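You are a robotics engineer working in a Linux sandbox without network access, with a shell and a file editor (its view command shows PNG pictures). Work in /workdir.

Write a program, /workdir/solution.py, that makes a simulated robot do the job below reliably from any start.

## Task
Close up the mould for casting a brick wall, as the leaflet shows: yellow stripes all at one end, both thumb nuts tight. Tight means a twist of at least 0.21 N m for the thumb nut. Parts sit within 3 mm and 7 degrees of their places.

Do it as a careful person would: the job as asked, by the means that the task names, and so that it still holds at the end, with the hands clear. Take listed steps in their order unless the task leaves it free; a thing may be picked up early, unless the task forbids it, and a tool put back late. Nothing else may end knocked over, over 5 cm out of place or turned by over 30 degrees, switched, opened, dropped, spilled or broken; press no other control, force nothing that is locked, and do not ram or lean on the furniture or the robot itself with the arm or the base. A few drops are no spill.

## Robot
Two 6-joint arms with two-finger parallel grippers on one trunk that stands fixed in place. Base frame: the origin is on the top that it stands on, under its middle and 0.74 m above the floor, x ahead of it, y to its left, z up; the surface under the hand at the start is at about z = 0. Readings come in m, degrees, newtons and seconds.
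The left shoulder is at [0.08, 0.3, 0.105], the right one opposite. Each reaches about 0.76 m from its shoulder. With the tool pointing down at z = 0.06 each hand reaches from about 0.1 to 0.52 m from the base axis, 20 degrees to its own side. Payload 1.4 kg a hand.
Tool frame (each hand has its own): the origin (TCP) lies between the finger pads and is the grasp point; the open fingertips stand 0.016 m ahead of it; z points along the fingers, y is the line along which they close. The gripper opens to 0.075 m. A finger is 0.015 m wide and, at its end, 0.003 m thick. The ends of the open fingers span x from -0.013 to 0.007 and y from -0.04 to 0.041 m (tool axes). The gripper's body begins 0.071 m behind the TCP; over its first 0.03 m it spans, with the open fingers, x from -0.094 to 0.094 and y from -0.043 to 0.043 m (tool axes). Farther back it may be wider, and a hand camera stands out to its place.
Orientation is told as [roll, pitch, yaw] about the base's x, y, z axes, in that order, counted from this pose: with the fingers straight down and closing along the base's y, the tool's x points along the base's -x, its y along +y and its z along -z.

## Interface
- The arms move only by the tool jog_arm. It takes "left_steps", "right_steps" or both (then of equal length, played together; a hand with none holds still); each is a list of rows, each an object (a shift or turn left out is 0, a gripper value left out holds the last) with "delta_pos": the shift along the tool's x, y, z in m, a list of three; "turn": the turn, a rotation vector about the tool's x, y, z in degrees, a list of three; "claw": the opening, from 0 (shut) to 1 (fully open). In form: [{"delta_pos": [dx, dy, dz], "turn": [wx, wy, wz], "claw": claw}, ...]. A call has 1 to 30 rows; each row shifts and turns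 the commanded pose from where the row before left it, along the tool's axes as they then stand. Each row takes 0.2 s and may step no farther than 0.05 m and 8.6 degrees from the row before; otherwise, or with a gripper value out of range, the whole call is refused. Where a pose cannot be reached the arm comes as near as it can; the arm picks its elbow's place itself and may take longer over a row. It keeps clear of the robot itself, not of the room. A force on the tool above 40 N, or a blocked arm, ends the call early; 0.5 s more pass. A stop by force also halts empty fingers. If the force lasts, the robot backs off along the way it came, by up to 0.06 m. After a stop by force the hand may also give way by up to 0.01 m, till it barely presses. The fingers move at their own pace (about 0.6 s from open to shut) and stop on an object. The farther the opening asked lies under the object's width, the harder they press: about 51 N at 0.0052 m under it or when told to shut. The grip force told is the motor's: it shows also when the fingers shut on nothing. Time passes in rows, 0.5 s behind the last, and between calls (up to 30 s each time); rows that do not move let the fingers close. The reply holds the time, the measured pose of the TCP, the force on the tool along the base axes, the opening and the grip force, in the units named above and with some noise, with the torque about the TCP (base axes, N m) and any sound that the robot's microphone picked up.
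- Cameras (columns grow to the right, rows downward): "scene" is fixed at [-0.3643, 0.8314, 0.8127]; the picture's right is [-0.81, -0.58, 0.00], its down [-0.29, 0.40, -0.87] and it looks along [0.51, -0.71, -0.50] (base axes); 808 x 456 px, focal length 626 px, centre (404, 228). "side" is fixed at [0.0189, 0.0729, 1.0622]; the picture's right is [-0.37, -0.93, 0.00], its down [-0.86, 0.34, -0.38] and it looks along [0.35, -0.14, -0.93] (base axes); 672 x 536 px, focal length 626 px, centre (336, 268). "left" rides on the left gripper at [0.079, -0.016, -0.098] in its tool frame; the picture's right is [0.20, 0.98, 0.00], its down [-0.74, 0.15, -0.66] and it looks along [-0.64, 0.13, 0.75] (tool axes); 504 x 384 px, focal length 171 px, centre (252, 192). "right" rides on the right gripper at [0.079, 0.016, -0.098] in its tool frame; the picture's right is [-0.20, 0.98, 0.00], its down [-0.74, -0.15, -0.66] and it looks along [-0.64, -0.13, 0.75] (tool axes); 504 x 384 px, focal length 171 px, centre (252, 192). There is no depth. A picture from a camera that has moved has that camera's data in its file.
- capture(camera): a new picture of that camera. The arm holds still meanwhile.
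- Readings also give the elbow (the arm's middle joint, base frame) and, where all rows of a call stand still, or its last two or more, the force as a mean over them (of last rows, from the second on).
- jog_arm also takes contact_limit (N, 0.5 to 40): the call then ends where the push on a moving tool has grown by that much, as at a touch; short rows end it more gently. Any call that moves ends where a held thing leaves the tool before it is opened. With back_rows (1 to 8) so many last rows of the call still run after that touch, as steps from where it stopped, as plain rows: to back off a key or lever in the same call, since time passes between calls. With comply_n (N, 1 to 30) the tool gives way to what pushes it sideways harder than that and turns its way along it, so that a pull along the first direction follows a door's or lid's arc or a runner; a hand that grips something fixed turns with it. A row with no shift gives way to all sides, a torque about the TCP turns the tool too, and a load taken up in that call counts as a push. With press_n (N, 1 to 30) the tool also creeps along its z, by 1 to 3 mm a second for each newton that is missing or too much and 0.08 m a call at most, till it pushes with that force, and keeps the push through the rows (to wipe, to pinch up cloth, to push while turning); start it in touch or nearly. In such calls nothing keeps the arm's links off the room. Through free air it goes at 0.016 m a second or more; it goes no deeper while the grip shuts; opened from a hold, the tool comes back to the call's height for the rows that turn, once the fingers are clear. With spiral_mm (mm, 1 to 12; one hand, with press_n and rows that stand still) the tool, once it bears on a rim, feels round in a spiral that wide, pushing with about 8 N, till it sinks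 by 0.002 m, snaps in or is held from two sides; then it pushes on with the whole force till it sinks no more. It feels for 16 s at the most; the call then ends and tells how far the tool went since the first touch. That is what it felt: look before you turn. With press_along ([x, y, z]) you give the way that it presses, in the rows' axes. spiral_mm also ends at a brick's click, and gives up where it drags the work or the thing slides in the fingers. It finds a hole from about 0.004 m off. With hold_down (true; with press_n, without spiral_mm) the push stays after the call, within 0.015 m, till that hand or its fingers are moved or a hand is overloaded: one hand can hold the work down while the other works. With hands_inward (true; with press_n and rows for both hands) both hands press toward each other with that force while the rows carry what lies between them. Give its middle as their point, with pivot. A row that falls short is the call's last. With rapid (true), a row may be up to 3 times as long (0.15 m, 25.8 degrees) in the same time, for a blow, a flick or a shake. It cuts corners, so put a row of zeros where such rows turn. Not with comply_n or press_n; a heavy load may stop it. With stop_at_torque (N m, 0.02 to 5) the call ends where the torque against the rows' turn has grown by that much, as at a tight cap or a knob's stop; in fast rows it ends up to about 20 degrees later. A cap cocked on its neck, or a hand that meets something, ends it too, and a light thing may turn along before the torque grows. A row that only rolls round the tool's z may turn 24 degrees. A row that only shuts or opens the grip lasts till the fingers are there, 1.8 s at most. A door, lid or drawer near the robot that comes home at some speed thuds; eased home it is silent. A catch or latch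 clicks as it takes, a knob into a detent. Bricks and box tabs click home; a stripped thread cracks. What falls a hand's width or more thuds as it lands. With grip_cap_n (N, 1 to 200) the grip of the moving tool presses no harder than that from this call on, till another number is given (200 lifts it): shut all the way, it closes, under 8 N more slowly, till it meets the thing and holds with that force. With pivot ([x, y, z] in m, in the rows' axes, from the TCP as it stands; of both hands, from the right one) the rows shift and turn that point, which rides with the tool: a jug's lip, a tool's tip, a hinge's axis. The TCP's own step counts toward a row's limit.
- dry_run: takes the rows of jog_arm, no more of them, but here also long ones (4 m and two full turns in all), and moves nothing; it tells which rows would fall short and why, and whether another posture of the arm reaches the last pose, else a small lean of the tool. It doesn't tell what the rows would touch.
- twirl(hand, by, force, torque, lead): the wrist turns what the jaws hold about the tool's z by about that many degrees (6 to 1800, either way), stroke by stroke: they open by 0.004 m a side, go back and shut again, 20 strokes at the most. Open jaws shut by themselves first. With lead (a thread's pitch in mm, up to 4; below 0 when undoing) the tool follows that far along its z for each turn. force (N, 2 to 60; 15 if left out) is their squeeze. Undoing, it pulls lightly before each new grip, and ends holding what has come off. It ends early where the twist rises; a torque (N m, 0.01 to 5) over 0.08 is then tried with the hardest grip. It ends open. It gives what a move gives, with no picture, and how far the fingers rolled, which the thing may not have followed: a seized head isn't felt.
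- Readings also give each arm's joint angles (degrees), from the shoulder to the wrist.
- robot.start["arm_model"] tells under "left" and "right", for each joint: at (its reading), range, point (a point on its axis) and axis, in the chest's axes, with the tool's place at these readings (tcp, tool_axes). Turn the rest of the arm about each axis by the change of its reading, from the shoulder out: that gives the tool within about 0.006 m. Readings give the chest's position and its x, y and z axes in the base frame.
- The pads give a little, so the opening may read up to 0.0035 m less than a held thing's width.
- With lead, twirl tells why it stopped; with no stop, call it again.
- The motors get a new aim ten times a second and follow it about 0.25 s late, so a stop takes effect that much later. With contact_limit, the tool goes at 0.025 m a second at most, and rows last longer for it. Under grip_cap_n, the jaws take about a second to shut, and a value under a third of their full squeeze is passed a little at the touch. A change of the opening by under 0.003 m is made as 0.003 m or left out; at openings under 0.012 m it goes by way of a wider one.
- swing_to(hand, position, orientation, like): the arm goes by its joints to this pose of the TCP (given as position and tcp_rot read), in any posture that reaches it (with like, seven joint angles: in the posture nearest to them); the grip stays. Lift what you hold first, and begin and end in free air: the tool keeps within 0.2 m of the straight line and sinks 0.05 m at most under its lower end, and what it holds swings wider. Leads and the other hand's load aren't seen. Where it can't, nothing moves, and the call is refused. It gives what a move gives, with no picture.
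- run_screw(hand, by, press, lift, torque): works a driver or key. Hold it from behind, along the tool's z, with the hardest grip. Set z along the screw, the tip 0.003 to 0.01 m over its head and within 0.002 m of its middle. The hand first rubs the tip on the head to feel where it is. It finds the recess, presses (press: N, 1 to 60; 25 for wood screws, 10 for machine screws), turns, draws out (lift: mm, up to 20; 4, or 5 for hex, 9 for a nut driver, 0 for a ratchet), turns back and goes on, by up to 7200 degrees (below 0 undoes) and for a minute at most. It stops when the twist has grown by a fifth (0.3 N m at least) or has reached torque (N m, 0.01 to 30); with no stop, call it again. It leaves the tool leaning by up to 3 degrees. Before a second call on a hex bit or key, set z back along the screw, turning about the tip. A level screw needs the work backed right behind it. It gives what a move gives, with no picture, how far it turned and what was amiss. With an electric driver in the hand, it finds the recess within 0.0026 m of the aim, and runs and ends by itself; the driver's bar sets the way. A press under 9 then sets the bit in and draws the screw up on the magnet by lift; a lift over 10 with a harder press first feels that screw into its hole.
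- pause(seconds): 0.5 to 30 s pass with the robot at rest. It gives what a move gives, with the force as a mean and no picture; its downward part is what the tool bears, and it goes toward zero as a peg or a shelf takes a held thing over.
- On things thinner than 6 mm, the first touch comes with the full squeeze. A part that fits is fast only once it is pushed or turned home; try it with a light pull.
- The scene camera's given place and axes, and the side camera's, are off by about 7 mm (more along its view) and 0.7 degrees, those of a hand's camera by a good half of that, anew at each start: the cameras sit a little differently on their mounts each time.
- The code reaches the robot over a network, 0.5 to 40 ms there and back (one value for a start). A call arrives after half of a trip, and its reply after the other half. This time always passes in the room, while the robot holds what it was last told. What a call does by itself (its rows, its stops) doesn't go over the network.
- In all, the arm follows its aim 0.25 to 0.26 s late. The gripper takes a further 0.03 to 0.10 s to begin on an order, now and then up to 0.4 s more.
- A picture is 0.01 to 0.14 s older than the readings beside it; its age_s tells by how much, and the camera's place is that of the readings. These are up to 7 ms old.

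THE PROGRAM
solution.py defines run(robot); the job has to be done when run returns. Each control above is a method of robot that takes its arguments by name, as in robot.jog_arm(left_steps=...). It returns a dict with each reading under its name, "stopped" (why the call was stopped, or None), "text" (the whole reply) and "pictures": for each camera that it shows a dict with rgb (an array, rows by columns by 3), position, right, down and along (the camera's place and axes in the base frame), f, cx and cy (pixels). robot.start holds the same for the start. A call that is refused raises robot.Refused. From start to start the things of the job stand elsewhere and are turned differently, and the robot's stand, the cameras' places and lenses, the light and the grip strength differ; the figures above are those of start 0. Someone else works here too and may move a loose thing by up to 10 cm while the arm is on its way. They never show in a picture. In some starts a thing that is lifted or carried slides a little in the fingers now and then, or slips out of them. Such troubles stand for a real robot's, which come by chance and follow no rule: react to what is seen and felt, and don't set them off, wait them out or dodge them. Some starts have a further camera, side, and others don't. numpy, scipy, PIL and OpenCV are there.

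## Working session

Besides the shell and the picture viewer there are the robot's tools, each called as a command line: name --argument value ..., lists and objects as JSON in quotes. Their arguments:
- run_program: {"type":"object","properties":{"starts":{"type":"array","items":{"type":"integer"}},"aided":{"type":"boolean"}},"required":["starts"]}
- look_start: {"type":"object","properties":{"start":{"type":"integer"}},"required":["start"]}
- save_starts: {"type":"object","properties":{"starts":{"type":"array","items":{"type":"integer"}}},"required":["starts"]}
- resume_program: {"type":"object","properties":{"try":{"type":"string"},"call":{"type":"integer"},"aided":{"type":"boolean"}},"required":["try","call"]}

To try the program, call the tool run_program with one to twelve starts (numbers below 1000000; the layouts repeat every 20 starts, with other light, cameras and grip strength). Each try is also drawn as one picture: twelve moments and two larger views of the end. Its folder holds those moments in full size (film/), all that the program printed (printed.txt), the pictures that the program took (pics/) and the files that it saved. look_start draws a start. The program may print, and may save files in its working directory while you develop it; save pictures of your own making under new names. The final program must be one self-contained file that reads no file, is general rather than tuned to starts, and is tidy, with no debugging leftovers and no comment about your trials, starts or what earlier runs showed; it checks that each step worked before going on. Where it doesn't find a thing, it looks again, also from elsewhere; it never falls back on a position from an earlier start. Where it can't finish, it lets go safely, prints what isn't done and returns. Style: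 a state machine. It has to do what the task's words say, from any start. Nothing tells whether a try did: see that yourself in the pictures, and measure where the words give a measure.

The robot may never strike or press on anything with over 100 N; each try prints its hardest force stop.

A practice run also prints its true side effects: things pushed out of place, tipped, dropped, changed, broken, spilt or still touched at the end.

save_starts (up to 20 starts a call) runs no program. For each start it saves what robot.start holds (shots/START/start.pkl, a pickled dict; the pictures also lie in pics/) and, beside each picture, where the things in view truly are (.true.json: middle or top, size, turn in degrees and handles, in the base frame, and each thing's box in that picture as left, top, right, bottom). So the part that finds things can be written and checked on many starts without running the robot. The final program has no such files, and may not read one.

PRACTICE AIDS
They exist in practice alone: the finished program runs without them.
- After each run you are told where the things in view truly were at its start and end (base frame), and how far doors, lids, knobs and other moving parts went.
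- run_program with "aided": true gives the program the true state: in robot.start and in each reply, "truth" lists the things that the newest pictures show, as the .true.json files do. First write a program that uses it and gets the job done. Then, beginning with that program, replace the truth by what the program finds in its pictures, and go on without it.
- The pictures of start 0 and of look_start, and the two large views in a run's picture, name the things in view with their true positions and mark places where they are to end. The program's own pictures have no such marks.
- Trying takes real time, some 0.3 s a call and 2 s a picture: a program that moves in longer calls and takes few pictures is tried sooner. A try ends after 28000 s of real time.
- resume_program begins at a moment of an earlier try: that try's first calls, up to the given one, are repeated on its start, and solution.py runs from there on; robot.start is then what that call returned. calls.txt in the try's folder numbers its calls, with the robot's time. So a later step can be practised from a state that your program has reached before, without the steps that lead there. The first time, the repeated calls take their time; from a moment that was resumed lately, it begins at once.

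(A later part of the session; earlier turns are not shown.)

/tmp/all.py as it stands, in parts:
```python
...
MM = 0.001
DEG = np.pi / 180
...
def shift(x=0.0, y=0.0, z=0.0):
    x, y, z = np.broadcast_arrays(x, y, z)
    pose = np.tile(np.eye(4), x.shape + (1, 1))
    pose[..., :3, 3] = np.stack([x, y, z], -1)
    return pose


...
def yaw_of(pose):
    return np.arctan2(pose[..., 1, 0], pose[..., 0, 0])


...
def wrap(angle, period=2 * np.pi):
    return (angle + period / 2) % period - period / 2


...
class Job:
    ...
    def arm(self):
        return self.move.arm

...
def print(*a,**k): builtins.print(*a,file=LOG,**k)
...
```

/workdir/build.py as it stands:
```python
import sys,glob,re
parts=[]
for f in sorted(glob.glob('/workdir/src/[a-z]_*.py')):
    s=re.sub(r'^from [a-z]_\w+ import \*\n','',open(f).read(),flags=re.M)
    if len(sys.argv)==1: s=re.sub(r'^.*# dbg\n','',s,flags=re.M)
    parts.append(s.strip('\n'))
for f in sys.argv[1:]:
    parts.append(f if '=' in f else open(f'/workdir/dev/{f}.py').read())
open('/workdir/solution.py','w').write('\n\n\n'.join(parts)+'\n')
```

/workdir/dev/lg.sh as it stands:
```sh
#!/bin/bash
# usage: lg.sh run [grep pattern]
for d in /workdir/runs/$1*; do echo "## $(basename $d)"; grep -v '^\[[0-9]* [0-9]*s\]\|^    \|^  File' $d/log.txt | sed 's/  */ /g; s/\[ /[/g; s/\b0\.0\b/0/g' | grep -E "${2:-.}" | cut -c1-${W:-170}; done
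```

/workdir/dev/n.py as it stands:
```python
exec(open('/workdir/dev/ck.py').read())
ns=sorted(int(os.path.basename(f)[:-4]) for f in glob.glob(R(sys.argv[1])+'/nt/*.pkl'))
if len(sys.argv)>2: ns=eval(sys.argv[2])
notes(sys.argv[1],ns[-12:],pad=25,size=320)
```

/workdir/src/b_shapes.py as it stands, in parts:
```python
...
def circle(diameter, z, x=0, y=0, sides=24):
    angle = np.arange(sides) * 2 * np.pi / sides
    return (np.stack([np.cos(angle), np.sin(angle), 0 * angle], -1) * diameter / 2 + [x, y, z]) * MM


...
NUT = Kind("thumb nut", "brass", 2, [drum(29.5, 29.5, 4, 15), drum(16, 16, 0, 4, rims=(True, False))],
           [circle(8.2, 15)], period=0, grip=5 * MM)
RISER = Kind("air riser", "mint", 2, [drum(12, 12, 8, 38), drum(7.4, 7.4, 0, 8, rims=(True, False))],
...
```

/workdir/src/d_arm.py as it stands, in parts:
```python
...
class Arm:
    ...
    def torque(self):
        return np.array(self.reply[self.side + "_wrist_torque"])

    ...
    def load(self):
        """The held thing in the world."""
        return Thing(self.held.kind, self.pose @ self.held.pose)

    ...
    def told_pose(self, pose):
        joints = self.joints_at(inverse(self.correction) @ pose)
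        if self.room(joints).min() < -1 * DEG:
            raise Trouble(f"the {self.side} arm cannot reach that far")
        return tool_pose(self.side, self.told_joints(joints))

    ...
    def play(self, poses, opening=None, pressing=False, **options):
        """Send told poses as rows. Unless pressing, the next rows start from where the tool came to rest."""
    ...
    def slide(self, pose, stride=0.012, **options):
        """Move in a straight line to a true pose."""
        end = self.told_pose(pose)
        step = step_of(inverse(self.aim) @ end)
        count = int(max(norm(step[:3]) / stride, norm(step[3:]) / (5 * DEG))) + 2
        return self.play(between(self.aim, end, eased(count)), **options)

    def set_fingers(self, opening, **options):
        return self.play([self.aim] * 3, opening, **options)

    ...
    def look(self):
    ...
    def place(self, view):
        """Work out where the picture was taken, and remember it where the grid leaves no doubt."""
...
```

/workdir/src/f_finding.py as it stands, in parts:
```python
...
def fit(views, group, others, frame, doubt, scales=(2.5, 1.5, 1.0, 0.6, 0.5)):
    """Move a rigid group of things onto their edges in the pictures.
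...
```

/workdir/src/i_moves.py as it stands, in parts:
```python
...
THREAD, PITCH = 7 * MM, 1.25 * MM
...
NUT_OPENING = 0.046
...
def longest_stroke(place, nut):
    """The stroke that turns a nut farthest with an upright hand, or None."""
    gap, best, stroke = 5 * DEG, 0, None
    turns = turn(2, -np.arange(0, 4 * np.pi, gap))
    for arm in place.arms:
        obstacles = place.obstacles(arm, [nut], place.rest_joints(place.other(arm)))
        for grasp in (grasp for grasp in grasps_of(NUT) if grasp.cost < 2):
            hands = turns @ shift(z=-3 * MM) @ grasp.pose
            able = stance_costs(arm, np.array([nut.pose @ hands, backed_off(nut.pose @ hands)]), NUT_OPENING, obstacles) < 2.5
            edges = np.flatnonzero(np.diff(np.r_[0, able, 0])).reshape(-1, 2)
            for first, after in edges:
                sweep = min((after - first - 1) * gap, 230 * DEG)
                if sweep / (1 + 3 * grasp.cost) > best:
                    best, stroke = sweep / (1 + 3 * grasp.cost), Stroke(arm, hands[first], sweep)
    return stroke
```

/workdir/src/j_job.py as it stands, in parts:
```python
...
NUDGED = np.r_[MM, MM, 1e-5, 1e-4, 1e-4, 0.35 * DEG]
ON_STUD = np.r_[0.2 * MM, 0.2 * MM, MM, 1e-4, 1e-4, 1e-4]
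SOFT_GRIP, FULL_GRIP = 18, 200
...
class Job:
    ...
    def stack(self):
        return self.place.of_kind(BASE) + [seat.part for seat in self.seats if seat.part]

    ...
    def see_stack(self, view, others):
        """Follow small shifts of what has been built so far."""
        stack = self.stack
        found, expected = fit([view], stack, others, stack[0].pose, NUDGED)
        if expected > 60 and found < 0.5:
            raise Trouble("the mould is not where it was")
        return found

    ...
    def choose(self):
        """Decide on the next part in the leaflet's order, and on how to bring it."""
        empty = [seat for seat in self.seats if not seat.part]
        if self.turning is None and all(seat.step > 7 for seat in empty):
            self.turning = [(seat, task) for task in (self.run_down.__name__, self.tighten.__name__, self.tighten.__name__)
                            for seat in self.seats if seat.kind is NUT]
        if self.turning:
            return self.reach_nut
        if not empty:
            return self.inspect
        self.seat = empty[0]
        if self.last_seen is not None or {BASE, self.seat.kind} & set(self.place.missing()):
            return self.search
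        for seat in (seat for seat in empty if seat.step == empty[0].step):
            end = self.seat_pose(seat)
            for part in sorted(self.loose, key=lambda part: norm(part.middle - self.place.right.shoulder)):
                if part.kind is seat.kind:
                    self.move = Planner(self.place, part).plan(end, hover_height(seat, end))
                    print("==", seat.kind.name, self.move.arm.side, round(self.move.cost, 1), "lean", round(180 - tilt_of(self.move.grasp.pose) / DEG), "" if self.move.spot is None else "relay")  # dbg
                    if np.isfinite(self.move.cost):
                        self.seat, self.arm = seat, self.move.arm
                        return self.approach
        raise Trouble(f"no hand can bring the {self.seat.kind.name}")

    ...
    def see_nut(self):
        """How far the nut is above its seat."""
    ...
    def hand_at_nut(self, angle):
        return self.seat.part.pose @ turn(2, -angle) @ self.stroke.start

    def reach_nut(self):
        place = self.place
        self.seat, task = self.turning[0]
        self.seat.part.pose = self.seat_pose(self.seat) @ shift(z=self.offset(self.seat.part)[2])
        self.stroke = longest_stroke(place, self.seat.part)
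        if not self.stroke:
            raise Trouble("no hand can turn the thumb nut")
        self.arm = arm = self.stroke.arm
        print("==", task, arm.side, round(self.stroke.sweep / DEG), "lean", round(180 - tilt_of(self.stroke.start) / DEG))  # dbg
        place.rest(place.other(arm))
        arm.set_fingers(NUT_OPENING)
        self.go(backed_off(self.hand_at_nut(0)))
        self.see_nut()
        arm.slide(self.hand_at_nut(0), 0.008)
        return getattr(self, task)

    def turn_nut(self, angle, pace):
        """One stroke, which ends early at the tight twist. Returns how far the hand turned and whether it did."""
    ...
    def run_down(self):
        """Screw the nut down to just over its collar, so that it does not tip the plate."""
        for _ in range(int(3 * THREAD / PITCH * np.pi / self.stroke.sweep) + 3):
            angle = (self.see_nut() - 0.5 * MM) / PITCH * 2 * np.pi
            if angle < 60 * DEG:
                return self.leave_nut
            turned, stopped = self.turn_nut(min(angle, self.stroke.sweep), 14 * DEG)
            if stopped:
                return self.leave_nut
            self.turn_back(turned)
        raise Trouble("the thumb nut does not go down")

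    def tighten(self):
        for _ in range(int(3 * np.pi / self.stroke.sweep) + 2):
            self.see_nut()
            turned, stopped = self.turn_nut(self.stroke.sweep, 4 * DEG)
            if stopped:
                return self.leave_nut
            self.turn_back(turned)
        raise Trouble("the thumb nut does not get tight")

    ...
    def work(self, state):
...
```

```bash
cd /workdir && bash dev/lg.sh 021
```

```text
## 021_start101
== thumb nut right 0.4 lean 15 
 370 approach 0.92 0.93 [0.1 -0.3 0] T[0.6 -0.2 0.5] 0
 at grasp [-1.4 0.5 -0.5 -0.3 -0.2 -0.2] [0.1 -0.4 0.1]
 373 grip 0.96 w28.5 tw0.0 [-0.8 0.2] [2.5 -0 22.8]
 376 sight 0.92 0.91 [0.1 -0] [0.1 0.2 0.1 -0 -0 0] [-0.4 -1.9 26.0 -0.2 0.2 0] T[-0.1 -0.7 0.5] 0
 378 sight 0.92 0.90 [-0 -0] [0.1 0.4 0.2 -0.1 -0 0] [0.7 -0 19.7 0.2 -0 -0] T[-0.1 -0.6 -0.2] 0
 380 sight 0.91 0.91 [0 -0.1] [-0.3 0.3 -0.1 -0 -0.1 0] [0.8 1.0 20.8 0.3 -0.1 0] T[-0.7 -0.3 0.7] 0
 first [-0 0 13.4 -0.4 0 -0] [0.6 -0.7 -0.6]
 down [-0.5 -0.1 7.3 -0.2 0.1 -0] [1.0 1.7 2.6]
 383 sight 0.92 0.86 [-0.1 -0] [-0 0.2 -0.1 -0 -0.1 0] [-0.1 -0.2 7.2 -0.2 0.1 -0] T[-0.3 0.1 0.3] 0
 387 released 0.86 [0.1 0 7.0 -0 0 -0] T[-0.5 -0.2 0.5] 0
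== thumb nut right 0.3 lean 8 
 390 approach 0.95 1.00 [0.1 -0.4 0] T[0.3 -0.8 0.5] 0
 at grasp [1.7 -1.1 -0.7 0 -0.1 -0.2] [0.2 0.1 0.6]
 393 grip 0.59 w27.1 tw0.0 [0.5 -0.3] [-4.2 0.2 22.3]
 [stop] 394 jog_arm stopped in row 5 (right hand): the held thing left the tool; the commanded pose is now the measured one
Trouble: the thumb nut slipped out of the right hand.
 searched [-58.9 -650.0 181.1 -481.7] []
== thumb nut right 0.4 lean 8 
 408 approach 0.94 0.86 [0 -0.2 0] T[-0.3 -0.3 0.5] 0
 at grasp [0.9 0.2 -1.1 -0.1 0.2 0] [0.2 -0.4 0.5]
 411 grip 0.67 w27.1 tw0.0 [-2.3 0] [-1.3 0 22.6]
 414 sight 0.93 0.79 [0 -0] [0 0.2 0.1 -0 0.2 -0] [1.2 0.1 27.1 0.1 -0.1 0] T[0.1 -0 0.4] 2
 416 sight 0.90 0.85 [0.1 -0.1] [0.3 0.1 0.2 -0 0.2 -0] [0.3 -0.2 20.2 -0.1 -0.1 0] T[0.1 -0.8 0.3] 2
 first [0.3 -0.1 11.8 0.1 -0 0] [0.6 0.3 -0.5]
 down [-0.1 -0.1 6.7 0.2 -0 0] [1.7 -3.3 9.2]
 419 sight 0.97 0.84 [-1.3 0.3] [-0 0.1 0 -0 0.1 -0] [0.3 0.8 7.1 0.3 -0.2 0] T[0.1 -0.8 0.5] 0
 423 released 0.91 [0.4 0.5 7.0 0 -0 -0] T[0.2 -0.9 0.5] 0
== run_down left 215 lean 8
 430 nut 0.84 0.90 [0 0.1 6.9] T[-0.2 -0.1 0.6] 0
 435 nut 0.83 0.92 [0 0.2 6.9] T[-0.3 -0.2 0.6] 0
 turn 215 215 twist 0.08 [0.8 -0.8 -0.9] [3.0 -3.9 0.4]
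 444 nut 0.78 0.87 [-0 0.3 6.7] T[0 0.3 -0.1] 0
 turn 215 215 twist 0.07 [0.3 -0.2 -0.6] [2.4 -1.6 3.5]
 453 nut 0.75 0.88 [-0.1 0.3 6.4] T[0.3 0.8 -0.9] 0
 turn 215 215 twist 0.00 [0.6 -0.4 -0.3] [-1.7 2.0 2.1]
 462 nut 0.72 0.88 [-0.1 0.3 6.0] T[0.5 1.2 -0.5] 0
 turn 215 215 twist 0.05 [1.9 0.7 -0] [1.5 -2.4 1.5]
 471 nut 0.69 0.86 [-0.2 0.2 5.7] T[0.6 1.6 -1.2] 0
 turn 215 215 twist 0.04 [1.6 1.6 -0.3] [-1.5 1.2 0.1]
 480 nut 0.65 0.82 [-0.2 0.1 5.5] T[0.8 2.1 -2.0] 0
 turn 215 215 twist 0.07 [2.3 1.9 -0.2] [0.2 1.8 1.0]
 489 nut 0.62 0.79 [-0.1 0.1 5.3] T[0.9 2.5 -2.8] 0
 turn 215 215 twist 0.08 [1.6 1.8 -0] [1.8 0.3 2.9]
 498 nut 0.60 0.76 [-0.1 0.1 4.8] T[1.0 2.9 -2.3] 0
 turn 215 215 twist 0.01 [4.2 2.5 -0.2] [1.7 -0.2 1.2]
 507 nut 0.59 0.70 [-0.1 -0.1 4.2] T[1.2 3.3 -2.7] 0
 turn 215 214 twist 0.06 [3.9 3.5 -1.2] [-1.7 3.5 -2.5]
 516 nut 0.59 0.73 [-0.2 -0.1 3.7] T[1.3 3.3 -3.2] 0
 turn 215 215 twist 0.02 [3.9 2.7 0.3] [1.5 0.8 1.5]
 525 nut 0.54 0.64 [-0.1 -0 3.2] T[1.3 3.5 -3.6] 0
 turn 215 214 twist 0.15 [3.0 3.1 0.1] [0.6 -0.5 1.4]
 534 nut 0.61 0.70 [-0.1 0.1 2.6] T[1.6 3.4 -3.0] 0
 [stop] 537 jog_arm stopped in row 4 (left hand): the torque grew by the amount asked; the commanded pose is now the measured one
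 turn 215 20 twist -0.07 [-1.5 -1.1 0.3] [1.0 -2.1 1.1]
== run_down right 230 lean 0
Trouble: the mould is not where it was.
Trouble: the right arm cannot reach that far.
Trouble: the right arm cannot reach that far.
END 543 calls 744.1 s; real 365
```

```bash
cd /workdir && python3 dev/n.py 021 "[373,390,393,408,411,414,430,462,498,534]"
```

```text
(no output)
```

View /workdir/v/a.png

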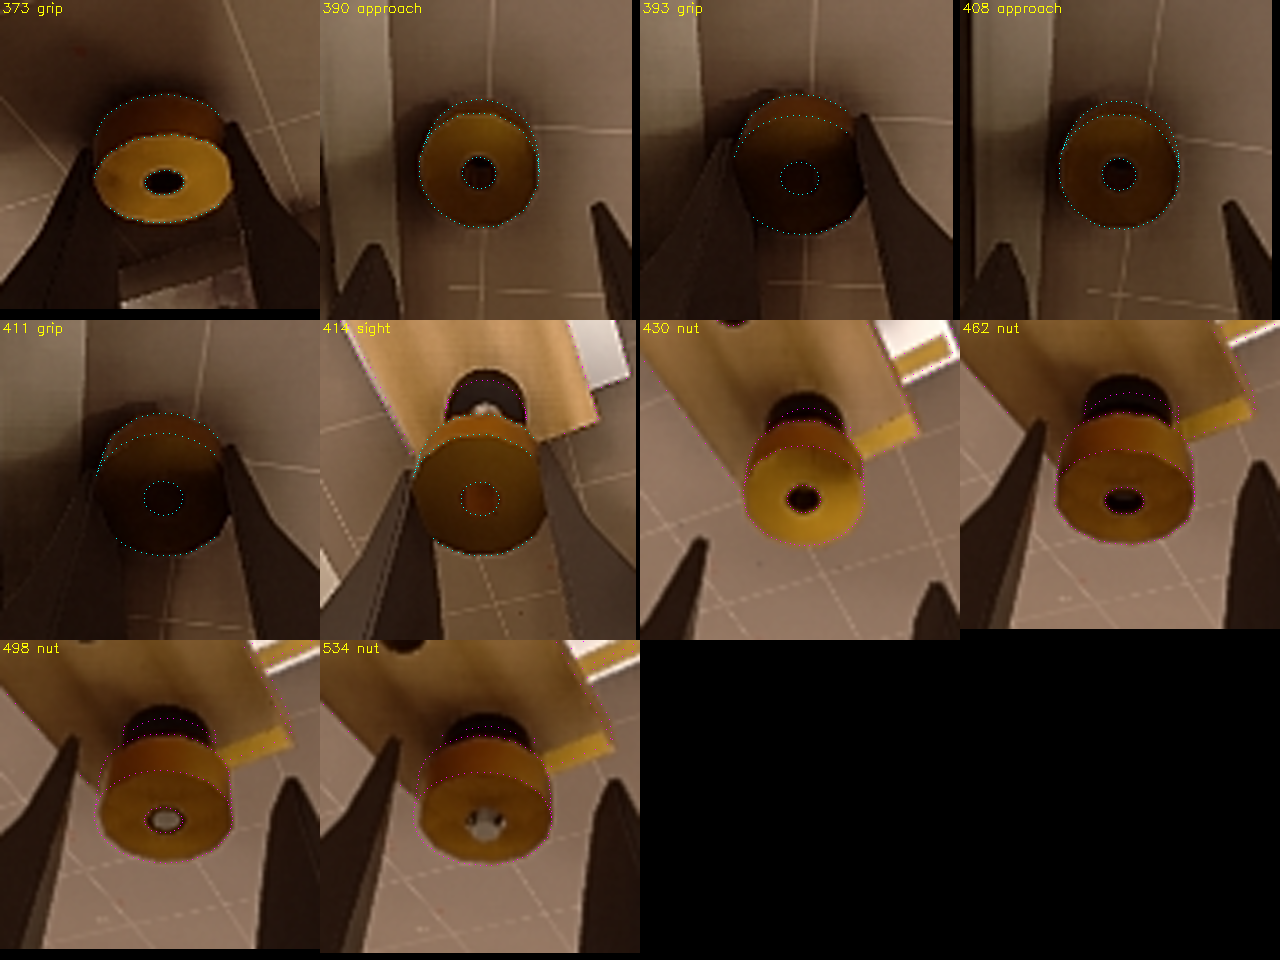

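```bash
cd /workdir && cat > dev/sub.py <<'E'
def sub(f,a,b,n=1):
    f='/workdir/src/'+[x for x in __import__('os').listdir('/workdir/src') if x.startswith(f+'_')][0] if len(f)==1 else f
    s=open(f).read(); assert s.count(a)>=1,(f,a); open(f,'w').write(s.replace(a,b) if n==0 else s.replace(a,b,n))
E
python3 - <<'E'
exec(open('/workdir/dev/sub.py').read())
sub('j','''        stack = self.stack
        found, expected = fit([view], stack, others, stack[0].pose, NUDGED)
''','''        firm = [thing for thing in self.stack if thing.kind is not NUT]
        nuts, before = [thing for thing in self.stack if thing.kind is NUT], firm[0].pose
        found, expected = fit([view], firm, others + nuts, before, NUDGED)
        for nut in nuts:
            nut.pose = firm[0].pose @ inverse(before) @ nut.pose
''')
sub('j','''ON_STUD = np.r_[0.2 * MM, 0.2 * MM, MM, 1e-4, 1e-4, 1e-4]''','''ON_STUD = np.r_[0.3 * MM, 0.3 * MM, 0.5 * MM, 1e-4, 1e-4, 1e-4]''')
sub('j','''        arm.set_fingers(NUT_OPENING)
        return turned, bool(stopped)''','''        arm.set_fingers(NUT_OPENING)
        self.seat.part.pose = shift(z=-PITCH * turned / (2 * np.pi)) @ self.seat.part.pose
        return turned, bool(stopped)''')
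sub('j','(self.see_nut() - 0.5 * MM)','(self.see_nut() - 0.7 * MM)')
sub('b','[circle(8.2, 15)], period=0, grip=5 * MM)','[circle(8.2, 15)], period=0, grip=2.5 * MM)')
sub('i','hands = turns @ shift(z=-3 * MM) @ grasp.pose','hands = turns @ grasp.pose')
E
grep '^\[' runs/021*/log.txt | sed -n 18,26p
python3 build.py wrap 'RESUME=("021_start101",423)' 'STOP=lambda j,s: s=="tighten"'
```

```text
[405 569s] approach
[408 574s] grip
[410 578s] lift
[412 579s] carry
[413 584s] align
[416 586s] engage
[417 588s] sink
[419 589s] release
[423 594s] choose
```

resume_program --try "021_start101" --call 423 --aided true

```text
start 101: the program ran to its end; ended at 714 s after 98 calls; force stops 0; side effects: none; picture: runs/022_start101/film.png
truly, at the start (base frame, m): mould clamp base middle [0.308, -0.109, 0.04], turned -85.0 degrees; lower mould half middle [0.264, 0.063, 0.009], turned 177.0 degrees; window core middle [0.124, -0.094, 0.013], turned -8.0 degrees; door core middle [0.089, 0.099, 0.013], turned 150.0 degrees; window core middle [0.271, 0.216, 0.013], turned -81.0 degrees; round vent core middle [0.308, 0.144, 0.013], turned -50.0 degrees; upper mould half middle [0.457, 0.1, 0.008], turned -68.0 degrees; plywood clamp plate middle [0.43, -0.125, 0.015], turned -90.0 degrees; pressure collar middle [0.205, -0.066, 0.005], turned 132.0 degrees; pressure collar middle [0.138, -0.216, 0.005], turned 129.0 degrees; pouring cup middle [0.495, -0.036, 0.018], turned 127.0 degrees; air riser middle [0.475, -0.363, 0.019], turned 119.0 degrees; air riser middle [0.368, -0.338, 0.019], turned 135.0 degrees; thumb nut middle [0.31, -0.275, 0.008], turned 89.0 degrees; thumb nut middle [0.293, -0.417, 0.008], turned -100.0 degrees; slate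 roof middle [0.43, 0.335, 0.026], turned -90.0 degrees
truly, at the end (base frame, m): mould clamp base middle [0.308, -0.109, 0.04], turned -85.0 degrees; lower mould half middle [0.308, -0.109, 0.018], turned -85.0 degrees; upper mould half middle [0.308, -0.108, 0.035], turned -84.0 degrees; plywood clamp plate middle [0.309, -0.108, 0.048], turned -85.0 degrees; pressure collar middle [0.317, -0.204, 0.058], turned 85.0 degrees; pressure collar middle [0.299, -0.014, 0.058], turned 78.0 degrees; pouring cup middle [0.495, -0.036, 0.018], turned 127.0 degrees; air riser middle [0.475, -0.363, 0.019], turned 119.0 degrees; thumb nut middle [0.299, -0.013, 0.072], turned 88.0 degrees; thumb nut middle [0.302, -0.254, 0.014], turned -54.0 degrees; grooved timber post middle [0.26, 0.325, 0.041], turned -90.0 degrees; grooved timber post middle [0.26, 0.373, 0.041], turned -90.0 degrees; grooved timber post middle [0.26, 0.277, 0.041], turned -90.0 degrees; grooved timber post middle [0.31, 0.325, 0.041], turned -90.0 degrees; grooved timber post middle [0.31, 0.373, 0.041], turned -90.0 degrees; grooved timber post middle [0.31, 0.277, 0.041], turned -90.0 degrees
```

```bash
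cd /workdir && bash dev/lg.sh 022;  grep '^\[' runs/022*/log.txt | tail -3
```

```text
## 022_start101
== run_down left 205 lean 8
 430 nut 0.86 0.86 [0 -0 6.8] T[-0.2 -0.2 0.8] 0
 435 nut 0.84 0.92 [-0.2 0.1 6.8] T[-0.3 -0.3 0.7] 0
 turn 205 206 twist 0.06 [-0.2 -0.7 -1.0] [0.6 -0.6 0]
 444 nut 0.82 0.92 [-0.2 0 6.1] T[-0.2 -0.3 0.4] 0
 turn 205 205 twist 0.00 [-0.2 -0.8 -1.0] [-0.1 1.4 -0.6]
 453 nut 0.83 0.90 [-0.1 0 5.4] T[-0.3 -0.3 0.1] 0
 turn 205 205 twist 0.08 [-0.2 -0.9 -0.5] [1.2 -2.7 0.7]
 462 nut 0.81 0.91 [-0.2 -0 4.7] T[-0.2 -0.3 0.8] 0
 turn 205 205 twist 0.11 [0.2 -0.4 -0.4] [2.3 -1.8 3.2]
 471 nut 0.82 0.86 [-0.2 -0 4.0] T[-0.1 -0.3 0.6] 0
 turn 205 205 twist 0.08 [-0.9 -1.1 -0.1] [-0.2 0.7 0.1]
 480 nut 0.82 0.86 [-0.1 0 3.3] T[-0.1 -0.2 0.3] 0
 turn 205 205 twist 0.05 [-0.8 -0.9 0.2] [3.1 -3.8 3.6]
 489 nut 0.81 0.88 [-0.2 0 2.5] T[-0.1 -0.3 1.0] 0
 turn 205 205 twist 0.11 [-0.5 -0.9 -0.9] [0.8 -1.5 0.1]
 498 nut 0.83 0.87 [-0.2 -0 1.9] T[0 -0.3 0.6] 0
 turn 205 204 twist 0.06 [-0.5 -1.0 -0.3] [1.3 -0.8 3.0]
 507 nut 0.83 0.86 [-0.1 -0 1.2] T[0 -0.3 0.3] 0
 turn 140 139 twist 0.01 [-0.4 -1.2 -0.3] [1.7 -2.5 1.4]
 516 nut 0.85 0.86 [-0.1 -0 0.7] T[0 -0.3 0.9] 0
== run_down right 230 lean 0
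 521 nut 0.91 0.35 [-0.1 -0.1 7.1] T[-15.2 -50.2 -63.5] 90
Trouble: the thumb nut is not on its stud.
Trouble: the right arm cannot reach that far.
Trouble: the right arm cannot reach that far.
END 521 calls 713.9 s; real 210
[517 703s] reach_nut
[521 714s] recover
[521 714s] recover
```

```bash
cd /workdir && python3 - <<'E'
import pickle
T=pickle.load(open('runs/022_start101/truths.pkl','rb'))
last=None
for n,L in T:
    s=[(t['centre'],t['tilt']) for t in L if t['name']=='thumb nut' and t['centre'][1]<-.1]
    if s!=last: print(n,s)
    last=s
E
tail -12 runs/022_start101/calls.txt; ls runs/022_start101/film; cat runs/022_start101/printed.txt | head
```

```text
427 [([0.302, -0.254, 0.014], 90)]
510 697.5 s jog_arm
511 698.8 s jog_arm
512 701.0 s jog_arm
513 701.0 s capture
514 701.1 s capture
515 701.1 s capture
516 701.1 s capture
517 703.4 s jog_arm
518 707.2 s jog_arm
519 708.5 s jog_arm
520 713.9 s jog_arm
521 714.0 s capture
00_510s.png
01_538s.png
02_538s.png
03_569s.png
04_600s.png
05_600s.png
06_633s.png
07_633s.png
08_668s.png
09_703s.png
10_703s.png
11_714s.png
```

View /workdir/runs/022_start101/film.png

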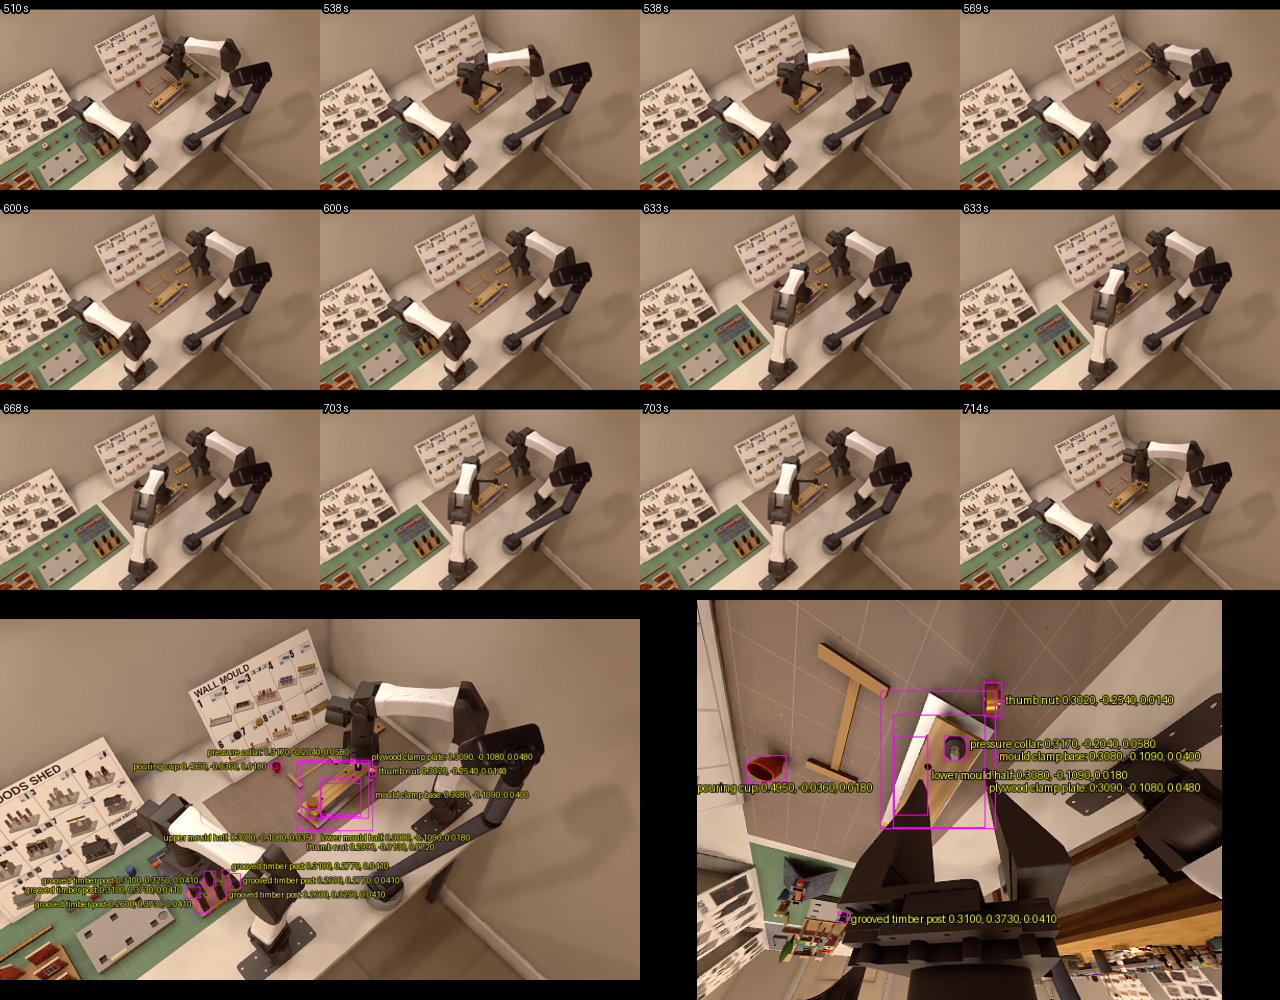

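```bash
cd /workdir && cat > dev/x_old.py <<'E'
def START(j):
    j.arm=j.move.arm; j.turning=None; j.last_seen=None
    j.work(j.choose)
def _prove(self,turned,top):
    a=self.arm; out=[]; y0=yaw_of(a.pose)
    for k in range(1,15):
        a.play([a.told_pose(self.hand_at_nut(turned+k*3*DEG))]*2,pressing=True)
        out.append('%d:%.2f'%(wrap(y0-yaw_of(a.pose))/DEG,a.torque[2]))
        if a.torque[2]>top or a.reply['stopped']: break
    self.place.look(a); T=[t for t in self.robot.truths[-1][1] if t['name']=='thumb nut']
    print('  prove',*out,[(t['yaw'],t['foot_top_z'][0]) for t in T],(a.pose-self.hand_at_nut(turned))[:3,3]*1000)
    a.slide(a.pose)
TOPS=[.45,.45,.45,.45,1.2,1.2]
E
python3 - <<'E'
exec(open('/workdir/dev/sub.py').read())
sub('j','''        arm.set_fingers(NUT_OPENING)
        self.seat.part.pose''','''        if stopped and pace < 8 * DEG: _prove(self, turned, TOPS.pop(0))  # dbg
        arm.set_fingers(NUT_OPENING)
        self.seat.part.pose''')
sub('j','(self.run_down.__name__, self.tighten.__name__, self.tighten.__name__)','("run_down", "tighten", "tighten", "tighten")')
sub('j','''turned, stopped = self.turn_nut(self.stroke.sweep, 4 * DEG)''','''turned, stopped = self.turn_nut(self.stroke.sweep - 42 * DEG, 4 * DEG)''')
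E
python3 build.py wrap x_old 'RESUME=("017_start101",367)'
```

```text
(no output)
```

resume_program --try "017_start101" --call 367 --aided true

```text
start 101: the program ran to its end; ended at 1102 s after 427 calls; force stops 0; side effects: none; picture: runs/023_start101/film.png
truly, at the start (base frame, m): mould clamp base middle [0.308, -0.109, 0.04], turned -85.0 degrees; lower mould half middle [0.264, 0.063, 0.009], turned 177.0 degrees; window core middle [0.124, -0.094, 0.013], turned -8.0 degrees; door core middle [0.089, 0.099, 0.013], turned 150.0 degrees; window core middle [0.271, 0.216, 0.013], turned -81.0 degrees; round vent core middle [0.308, 0.144, 0.013], turned -50.0 degrees; upper mould half middle [0.457, 0.1, 0.008], turned -68.0 degrees; plywood clamp plate middle [0.43, -0.125, 0.015], turned -90.0 degrees; pressure collar middle [0.205, -0.066, 0.005], turned 132.0 degrees; pressure collar middle [0.138, -0.216, 0.005], turned 129.0 degrees; pouring cup middle [0.495, -0.036, 0.018], turned 127.0 degrees; air riser middle [0.475, -0.363, 0.019], turned 119.0 degrees; air riser middle [0.368, -0.338, 0.019], turned 135.0 degrees; thumb nut middle [0.31, -0.275, 0.008], turned 89.0 degrees; thumb nut middle [0.293, -0.417, 0.008], turned -100.0 degrees; slate roof middle [0.43, 0.335, 0.026], turned -90.0 degrees
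truly, at the end (base frame, m): mould clamp base middle [0.304, -0.108, 0.04], turned -84.0 degrees; lower mould half middle [0.304, -0.108, 0.018], turned -84.0 degrees; upper mould half middle [0.304, -0.107, 0.035], turned -84.0 degrees; plywood clamp plate middle [0.305, -0.107, 0.048], turned -84.0 degrees; pressure collar middle [0.313, -0.203, 0.058], turned 86.0 degrees; pressure collar middle [0.294, -0.013, 0.058], turned 78.0 degrees; pouring cup middle [0.299, -0.049, 0.061], turned 157.0 degrees; air riser middle [0.325, -0.165, 0.063], turned 144.0 degrees; air riser middle [0.297, -0.168, 0.063], turned 152.0 degrees; thumb nut middle [0.295, -0.012, 0.07], turned 104.0 degrees; thumb nut middle [0.314, -0.203, 0.07], turned 154.0 degrees; grooved timber post middle [0.26, 0.325, 0.041], turned -90.0 degrees; grooved timber post middle [0.26, 0.373, 0.041], turned -90.0 degrees; grooved timber post middle [0.26, 0.277, 0.041], turned -90.0 degrees; grooved timber post middle [0.31, 0.325, 0.041], turned -90.0 degrees; grooved timber post middle [0.31, 0.373, 0.041], turned -90.0 degrees
```

```bash
cd /workdir && W=260 bash dev/lg.sh 023 | grep -v ' nut 0\.[6-9]'
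```

```text
## 023_start101
== thumb nut right 0.4 lean 8 
 370 approach 0.97 1.03 [0.1 0 -0] T[0.5 -0.5 0.5] 0
 at grasp [-0.4 -0.8 0.9 0.3 -0.1 0.4] [-0.1 0.2 1.2]
 373 grip 0.82 w28.3 tw-0 [-0.3 -0.3] [0 0.6 19.1]
 376 sight 0.93 0.86 [0.1 0.1] [-0.7 0.5 0.1 -0 0.2 -0] [-0.1 0.5 26.7 0.3 0.4 -0] T[1.0 -0 -0.2] 1
 378 sight 0.90 0.83 [0.1 -0] [-0.7 -0.2 -0.1 -0 0.2 0] [0 -0.1 18.9 -0.1 0.3 0] T[0.4 -0.3 -0.3] 0
 first [-0.2 -0.1 12.4 -0 -0.2 -0] [-0.6 -0.7 -0.9]
 down [0.1 -0.3 7.5 0 -0.2 -0] [0.5 1.4 2.7]
 381 sight 0.93 0.91 [0 -0.1] [-0 -0.2 0.1 -0 0.2 0] [-0 0.3 7.5 0 -0.2 -0] T[0.6 -0 -0] 0
 385 released 0.90 [-0.2 0 7.0 0 -0 -0] T[0.5 -0.2 0.5] 0
== thumb nut right 0.3 lean 8 
 388 approach 0.94 0.88 [0 -0.4 0] T[0.4 -0.7 0.5] 0
 at grasp [-0.1 -0.7 -0.6 0.1 -0.1 -0.4] [0.2 0.4 1.0]
 391 grip 0.74 w27.1 tw-0 [-0.2 0.3] [-2.3 0.2 19.4]
 394 sight 0.89 0.79 [0.2 -0.1] [0.2 0 0.1 -0 0.1 -0] [-0.1 0.1 25.4 0.2 -0.3 -0] T[0.6 -0.2 0.1] 0
 396 sight 0.90 0.84 [0.2 0] [0.3 0 0.1 -0 0.1 -0] [-0.4 -1.9 19.8 -0.2 -0 -0] T[0.5 -0 0.7] 0
 398 sight 0.87 0.87 [-0.4 -0.1] [0.3 -0.1 0.1 -0 0.1 -0] [0.4 -0.2 20.4 -0.1 0 0] T[0 -0.6 0.2] 0
 first [-1.4 -0.1 13.2 -0.3 0.1 0] [-0.3 -0.5 -0.3]
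 down [-0.6 -0.3 6.9 -0.3 -0 0] [1.4 -0.1 3.4]
 401 sight 0.91 0.86 [0.1 -0.1] [0.3 -0.1 0.1 -0 0.1 -0] [0.1 -0.3 7.0 -0.3 -0 0] T[0.6 0.2 0.5] 0
 405 released 0.91 [0.1 -0.3 7.0 0 -0 0] T[0.7 0.1 0.5] 0
== run_down left 205 lean 8
 turn 205 205 twist 0.05 [-0.8 -1.2 -0.3] [1.8 -1.2 2.4]
 turn 205 205 twist 0.07 [-1.1 -1.6 -0.3] [2.0 -4.1 1.3]
 turn 205 205 twist 0.08 [0.6 -0.3 -0.9] [1.2 -0.3 -1.7]
 turn 205 205 twist 0.05 [0.1 -0.5 -0.3] [2.7 -3.3 2.1]
 turn 205 205 twist 0.05 [-0.8 -1.1 -0.2] [4.0 -3.5 2.0]
 turn 205 205 twist 0.07 [-0.7 -1.5 0] [2.1 -3.5 0.8]
 turn 205 205 twist 0.12 [-0.8 -1.0 0.2] [1.0 1.3 1.9]
 turn 205 205 twist 0.02 [-0.1 -0.9 -0.5] [1.5 -3.3 3.0]
 turn 154 154 twist 0.11 [0.1 -1.3 -0.2] [3.1 -2.3 1.1]
== run_down right 230 lean 0
 turn 230 229 twist 0.14 [-0.2 1.0 -1.6] [2.1 0.7 0.9]
 turn 230 230 twist 0.09 [-0.6 0.9 -1.0] [1.2 0.7 1.0]
 turn 230 229 twist 0.08 [-0.1 0 -0.7] [1.6 -0.3 0]
 turn 230 230 twist 0.11 [-0.7 0.2 -0.7] [1.7 0.5 3.1]
 turn 230 229 twist 0.05 [-0.5 1.0 -1.2] [-0.3 0 -0.1]
 turn 230 229 twist 0.04 [-0 -0.3 -0.5] [3.7 0.8 0.1]
 turn 230 229 twist 0.05 [-0.1 0 -0.8] [-0.3 0.5 0.1]
 turn 230 230 twist -0.03 [-0.1 0.5 -0.4] [3.4 0.1 4.0]
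 turn 61 60 twist 0.05 [-0.4 -0.3 -0.3] [-0.4 -0.8 0.6]
== tighten left 230 lean 8
 turn 188 188 twist 0.04 [0.1 -0.9 -1.1] [1.2 -2.2 1.2]
 turn 188 189 twist 0.05 [-0.4 -1.3 -0.6] [2.6 -2.4 2.4]
 [stop] 595 jog_arm stopped in row 24 (left hand): the torque grew by the amount asked; the commanded pose is now the measured one
 turn 188 86 twist 0.03 [0.1 -1.6 -0.7] [0.2 2.1 0.6]
 prove 1:0.14 4:0.19 6:0.27 9:0.19 12:0.31 14:0.35 18:0.27 20:0.36 24:0.36 27:0.38 28:0.62 [(106.0, 0.063), (98.0, 0.064)] [0.5 0.8 -0.3]
== tighten right 230 lean 0
 turn 188 188 twist 0.13 [1.4 -2.7 -1.0] [0.3 -1.1 0.2]
 [stop] 630 jog_arm stopped in row 8 (right hand): the torque grew by the amount asked; the commanded pose is now the measured one
 turn 188 142 twist -0.05 [-2.1 -0.3 -0.8] [-0.2 -0.6 -0.9]
 prove 0:0.40 1:0.72 [(105.0, 0.063), (153.0, 0.063)] [-1.4 -0.3 -0.4]
== tighten left 230 lean 8
 [stop] 651 jog_arm stopped in row 9 (left hand): the torque grew by the amount asked; the commanded pose is now the measured one
 turn 188 23 twist -0.17 [4.1 0.4 -0.2] [1.5 -0.7 0.7]
 prove 0:0.20 1:0.49 [(105.0, 0.063), (153.0, 0.063)] [5.4 1.5 -0.2]
== tighten right 230 lean 0
 [stop] 669 jog_arm stopped in row 4 (right hand): the torque grew by the amount asked; the commanded pose is now the measured one
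 turn 188 5 twist 0.09 [-0.1 0.1 -0.4] [1.5 1.0 0.4]
 prove 0:0.19 2:0.71 [(105.0, 0.063), (153.0, 0.063)] [0.3 -0.6 -0.7]
== tighten left 230 lean 8
 [stop] 690 jog_arm stopped in row 9 (left hand): the torque grew by the amount asked; the commanded pose is now the measured one
 turn 188 22 twist -0.11 [3.7 0.1 0.4] [1.4 0.1 2.4]
 [stop] 699 jog_arm stopped in row 2 (left hand): the held thing left the tool; the commanded pose is now the measured one
 prove 0:0.16 2:0.48 3:0.66 7:0.72 9:0.63 13:0.64 16:0.49 20:0.39 25:-0.03 [(106.0, 0.063), (154.0, 0.063)] [20.2 5.1 -0.4]
== tighten right 230 lean 0
 [stop] 715 jog_arm stopped in row 4 (right hand): the torque grew by the amount asked; the commanded pose is now the measured one
 turn 188 5 twist 0.11 [0.1 -0.5 -0.6] [0.8 0.9 -0.1]
 prove 0:0.31 1:0.60 3:0.88 6:0.85 10:0.75 14:0.70 16:0.68 20:0.54 24:0.48 27:0.35 30:0.27 34:0.17 38:-0.03 41:-0.09 [(104.0, 0.063), (153.0, 0.063)] [-4.7 -6.4 -0.4]
== air riser right 0.1 lean 8 
 736 approach 0.87 0.91 [-0 -0.1 -0] T[-0.4 -1.0 -0] 0
 at grasp [-1.4 -0.8 -1.1 -0 -0.1 0.3] [-0.3 0.6 0.2]
 739 grip 0.71 w11.0 tw-0 [-0 0.2] [3.8 0.3 37.9]
 742 sight 0.76 0.70 [-1.2 0.8] [-0.1 0.5 0.1 -0.1 -0.1 0] [-0.4 -2.0 17.2 -0.1 -0.6 0] T[-0.2 -0 -0.1] 1
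 744 sight 0.94 0.69 [-0.7 -0.1] [-0.3 -0.3 -0.1 0.1 -0.2 -0] [1.7 -1.6 11.8 -0.2 0.1 -0] T[0.1 -0.1 0.3] 1
 746 sight 0.93 0.73 [-0 0] [-0.4 0 -0.1 0.1 -0.1 -0] [0.7 -1.1 10.4 -0.2 0.3 -0] T[0.1 -0.3 0.6] 1
 first [0.3 0.5 4.5 0.1 -0.3 0] [-0.4 -1.2 0]
 down [0.5 0.4 -1.1 0 -0.3 -0] [0.7 0.1 0.5]
 749 sight 0.92 0.67 [-0 -0] [-0 0.1 0 0 0 -0] [0 0.4 -1.0 0.1 -0.2 0] T[0.4 -0.4 0] 0
 753 released 0.91 [-1.1 0.8 -0 -0 -0 -0] T[1.5 -0.5 -0.9] 0
== air riser right 0.3 lean 8 
 756 approach 0.83 0.91 [-0 -0.1 -0] T[0.3 -0.1 -0] 0
 at grasp [-0.4 -0 0.8 -0.3 0.1 -0.5] [-0.8 0.4 -0.2]
 759 grip 0.76 w11.0 tw0.0 [1.0 1.9] [1.9 0.3 36.0]
 762 sight 0.93 0.64 [0.1 -0.3] [0.2 -0.2 0.1 0 0 -0] [1.2 -0.6 17.4 0 -0 0] T[-0.1 -0.6 -0.3] 0
 764 sight 0.91 0.54 [-0 -0] [0 0.1 0 -0 -0 0] [-1.9 0.1 10.8 0.1 0 -0] T[-1.1 -0.8 0.3] 0
 766 sight 0.90 0.53 [0 -0] [0.2 -0 0.1 -0 -0 0] [-0.8 0.8 10.6 -0.2 0 0] T[-0.7 -1.0 0.5] 0
 first [0.4 -0 5.2 -0.2 0 -0] [-0.4 -0.7 -0.7]
 down [0.2 0.2 0.6 -0.2 -0.1 0] [-0.2 -0.2 0.5]
 down [0.2 0 0.3 -0.2 -0.1 0] [1.0 -0.1 0.5]
 770 sight 0.92 0.49 [-0 -0] [0.2 -0.2 0 -0 -0 0] [0.3 0.4 0.6 -0.3 -0.1 0] T[-0.8 -0.1 0.4] 0
 774 released 0.89 [-0.8 0.8 -0 0 -0 0] T[1.3 -0.2 -0.9] 0
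== pouring cup right 0.6 lean 22 
 777 approach 0.86 1.08 [0.2 -0.1 -0] T[-0.4 -0.5 -0] 0
 at grasp [-0.5 0.1 1.1 -0.1 0.2 0] [0.6 0.2 0.9]
 781 grip 0.87 w26.9 tw-0 [-0.4 1.4] [9.7 0.1 34.9]
 784 sight 0.90 0.84 [-0.3 0.7] [0.4 -0.2 0.1 0 -0 -0] [1.0 -2.0 16.6 -0.1 -0 0] T[-0.2 -0.7 0.5] 1
 786 sight 0.87 0.82 [0.1 -0.1] [0.4 0 0.1 0 0 -0] [0 -0.4 11.1 -0.1 -0.2 -0] T[0 -1.1 -0] 1
 first [-0.4 -0 2.3 -0.1 -0.2 0] [0.7 0.1 1.1]
 down [-0.1 -0.3 -1.9 -0 -0.3 0] [0.8 0.5 1.0]
 789 sight 0.88 0.74 [0 -0.1] [0.1 -0.2 0 0 -0 -0] [-0.3 0 -1.6 -0 -0.3 0] T[0.4 -0.3 0.6] 1
 793 released 0.80 [-1.8 -1.5 -0 0 -0 -0] T[1.6 1.5 -2.9] 0
END 794 calls 1101.6 s; real 1060
```

```bash
cd /workdir && python3 dev/n.py 023 "[736,739,742,749,753,774,777,781,784,786,789,793]"; python3 - <<'E'
import pickle
T=pickle.load(open('runs/023_start101/truths.pkl','rb'))
for t in T[-1][1][:12]: print(t['name'],t['foot_top_z'])
E
```

```text
mould clamp base [0.0, 0.08]
lower mould half [0.009, 0.027]
upper mould half [0.027, 0.043]
plywood clamp plate [0.043, 0.053]
pressure collar [0.053, 0.063]
pressure collar [0.053, 0.063]
pouring cup [0.043, 0.079]
air riser [0.044, 0.082]
air riser [0.043, 0.082]
thumb nut [0.063, 0.078]
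thumb nut [0.063, 0.078]
grooved timber post [0.004, 0.079]
```

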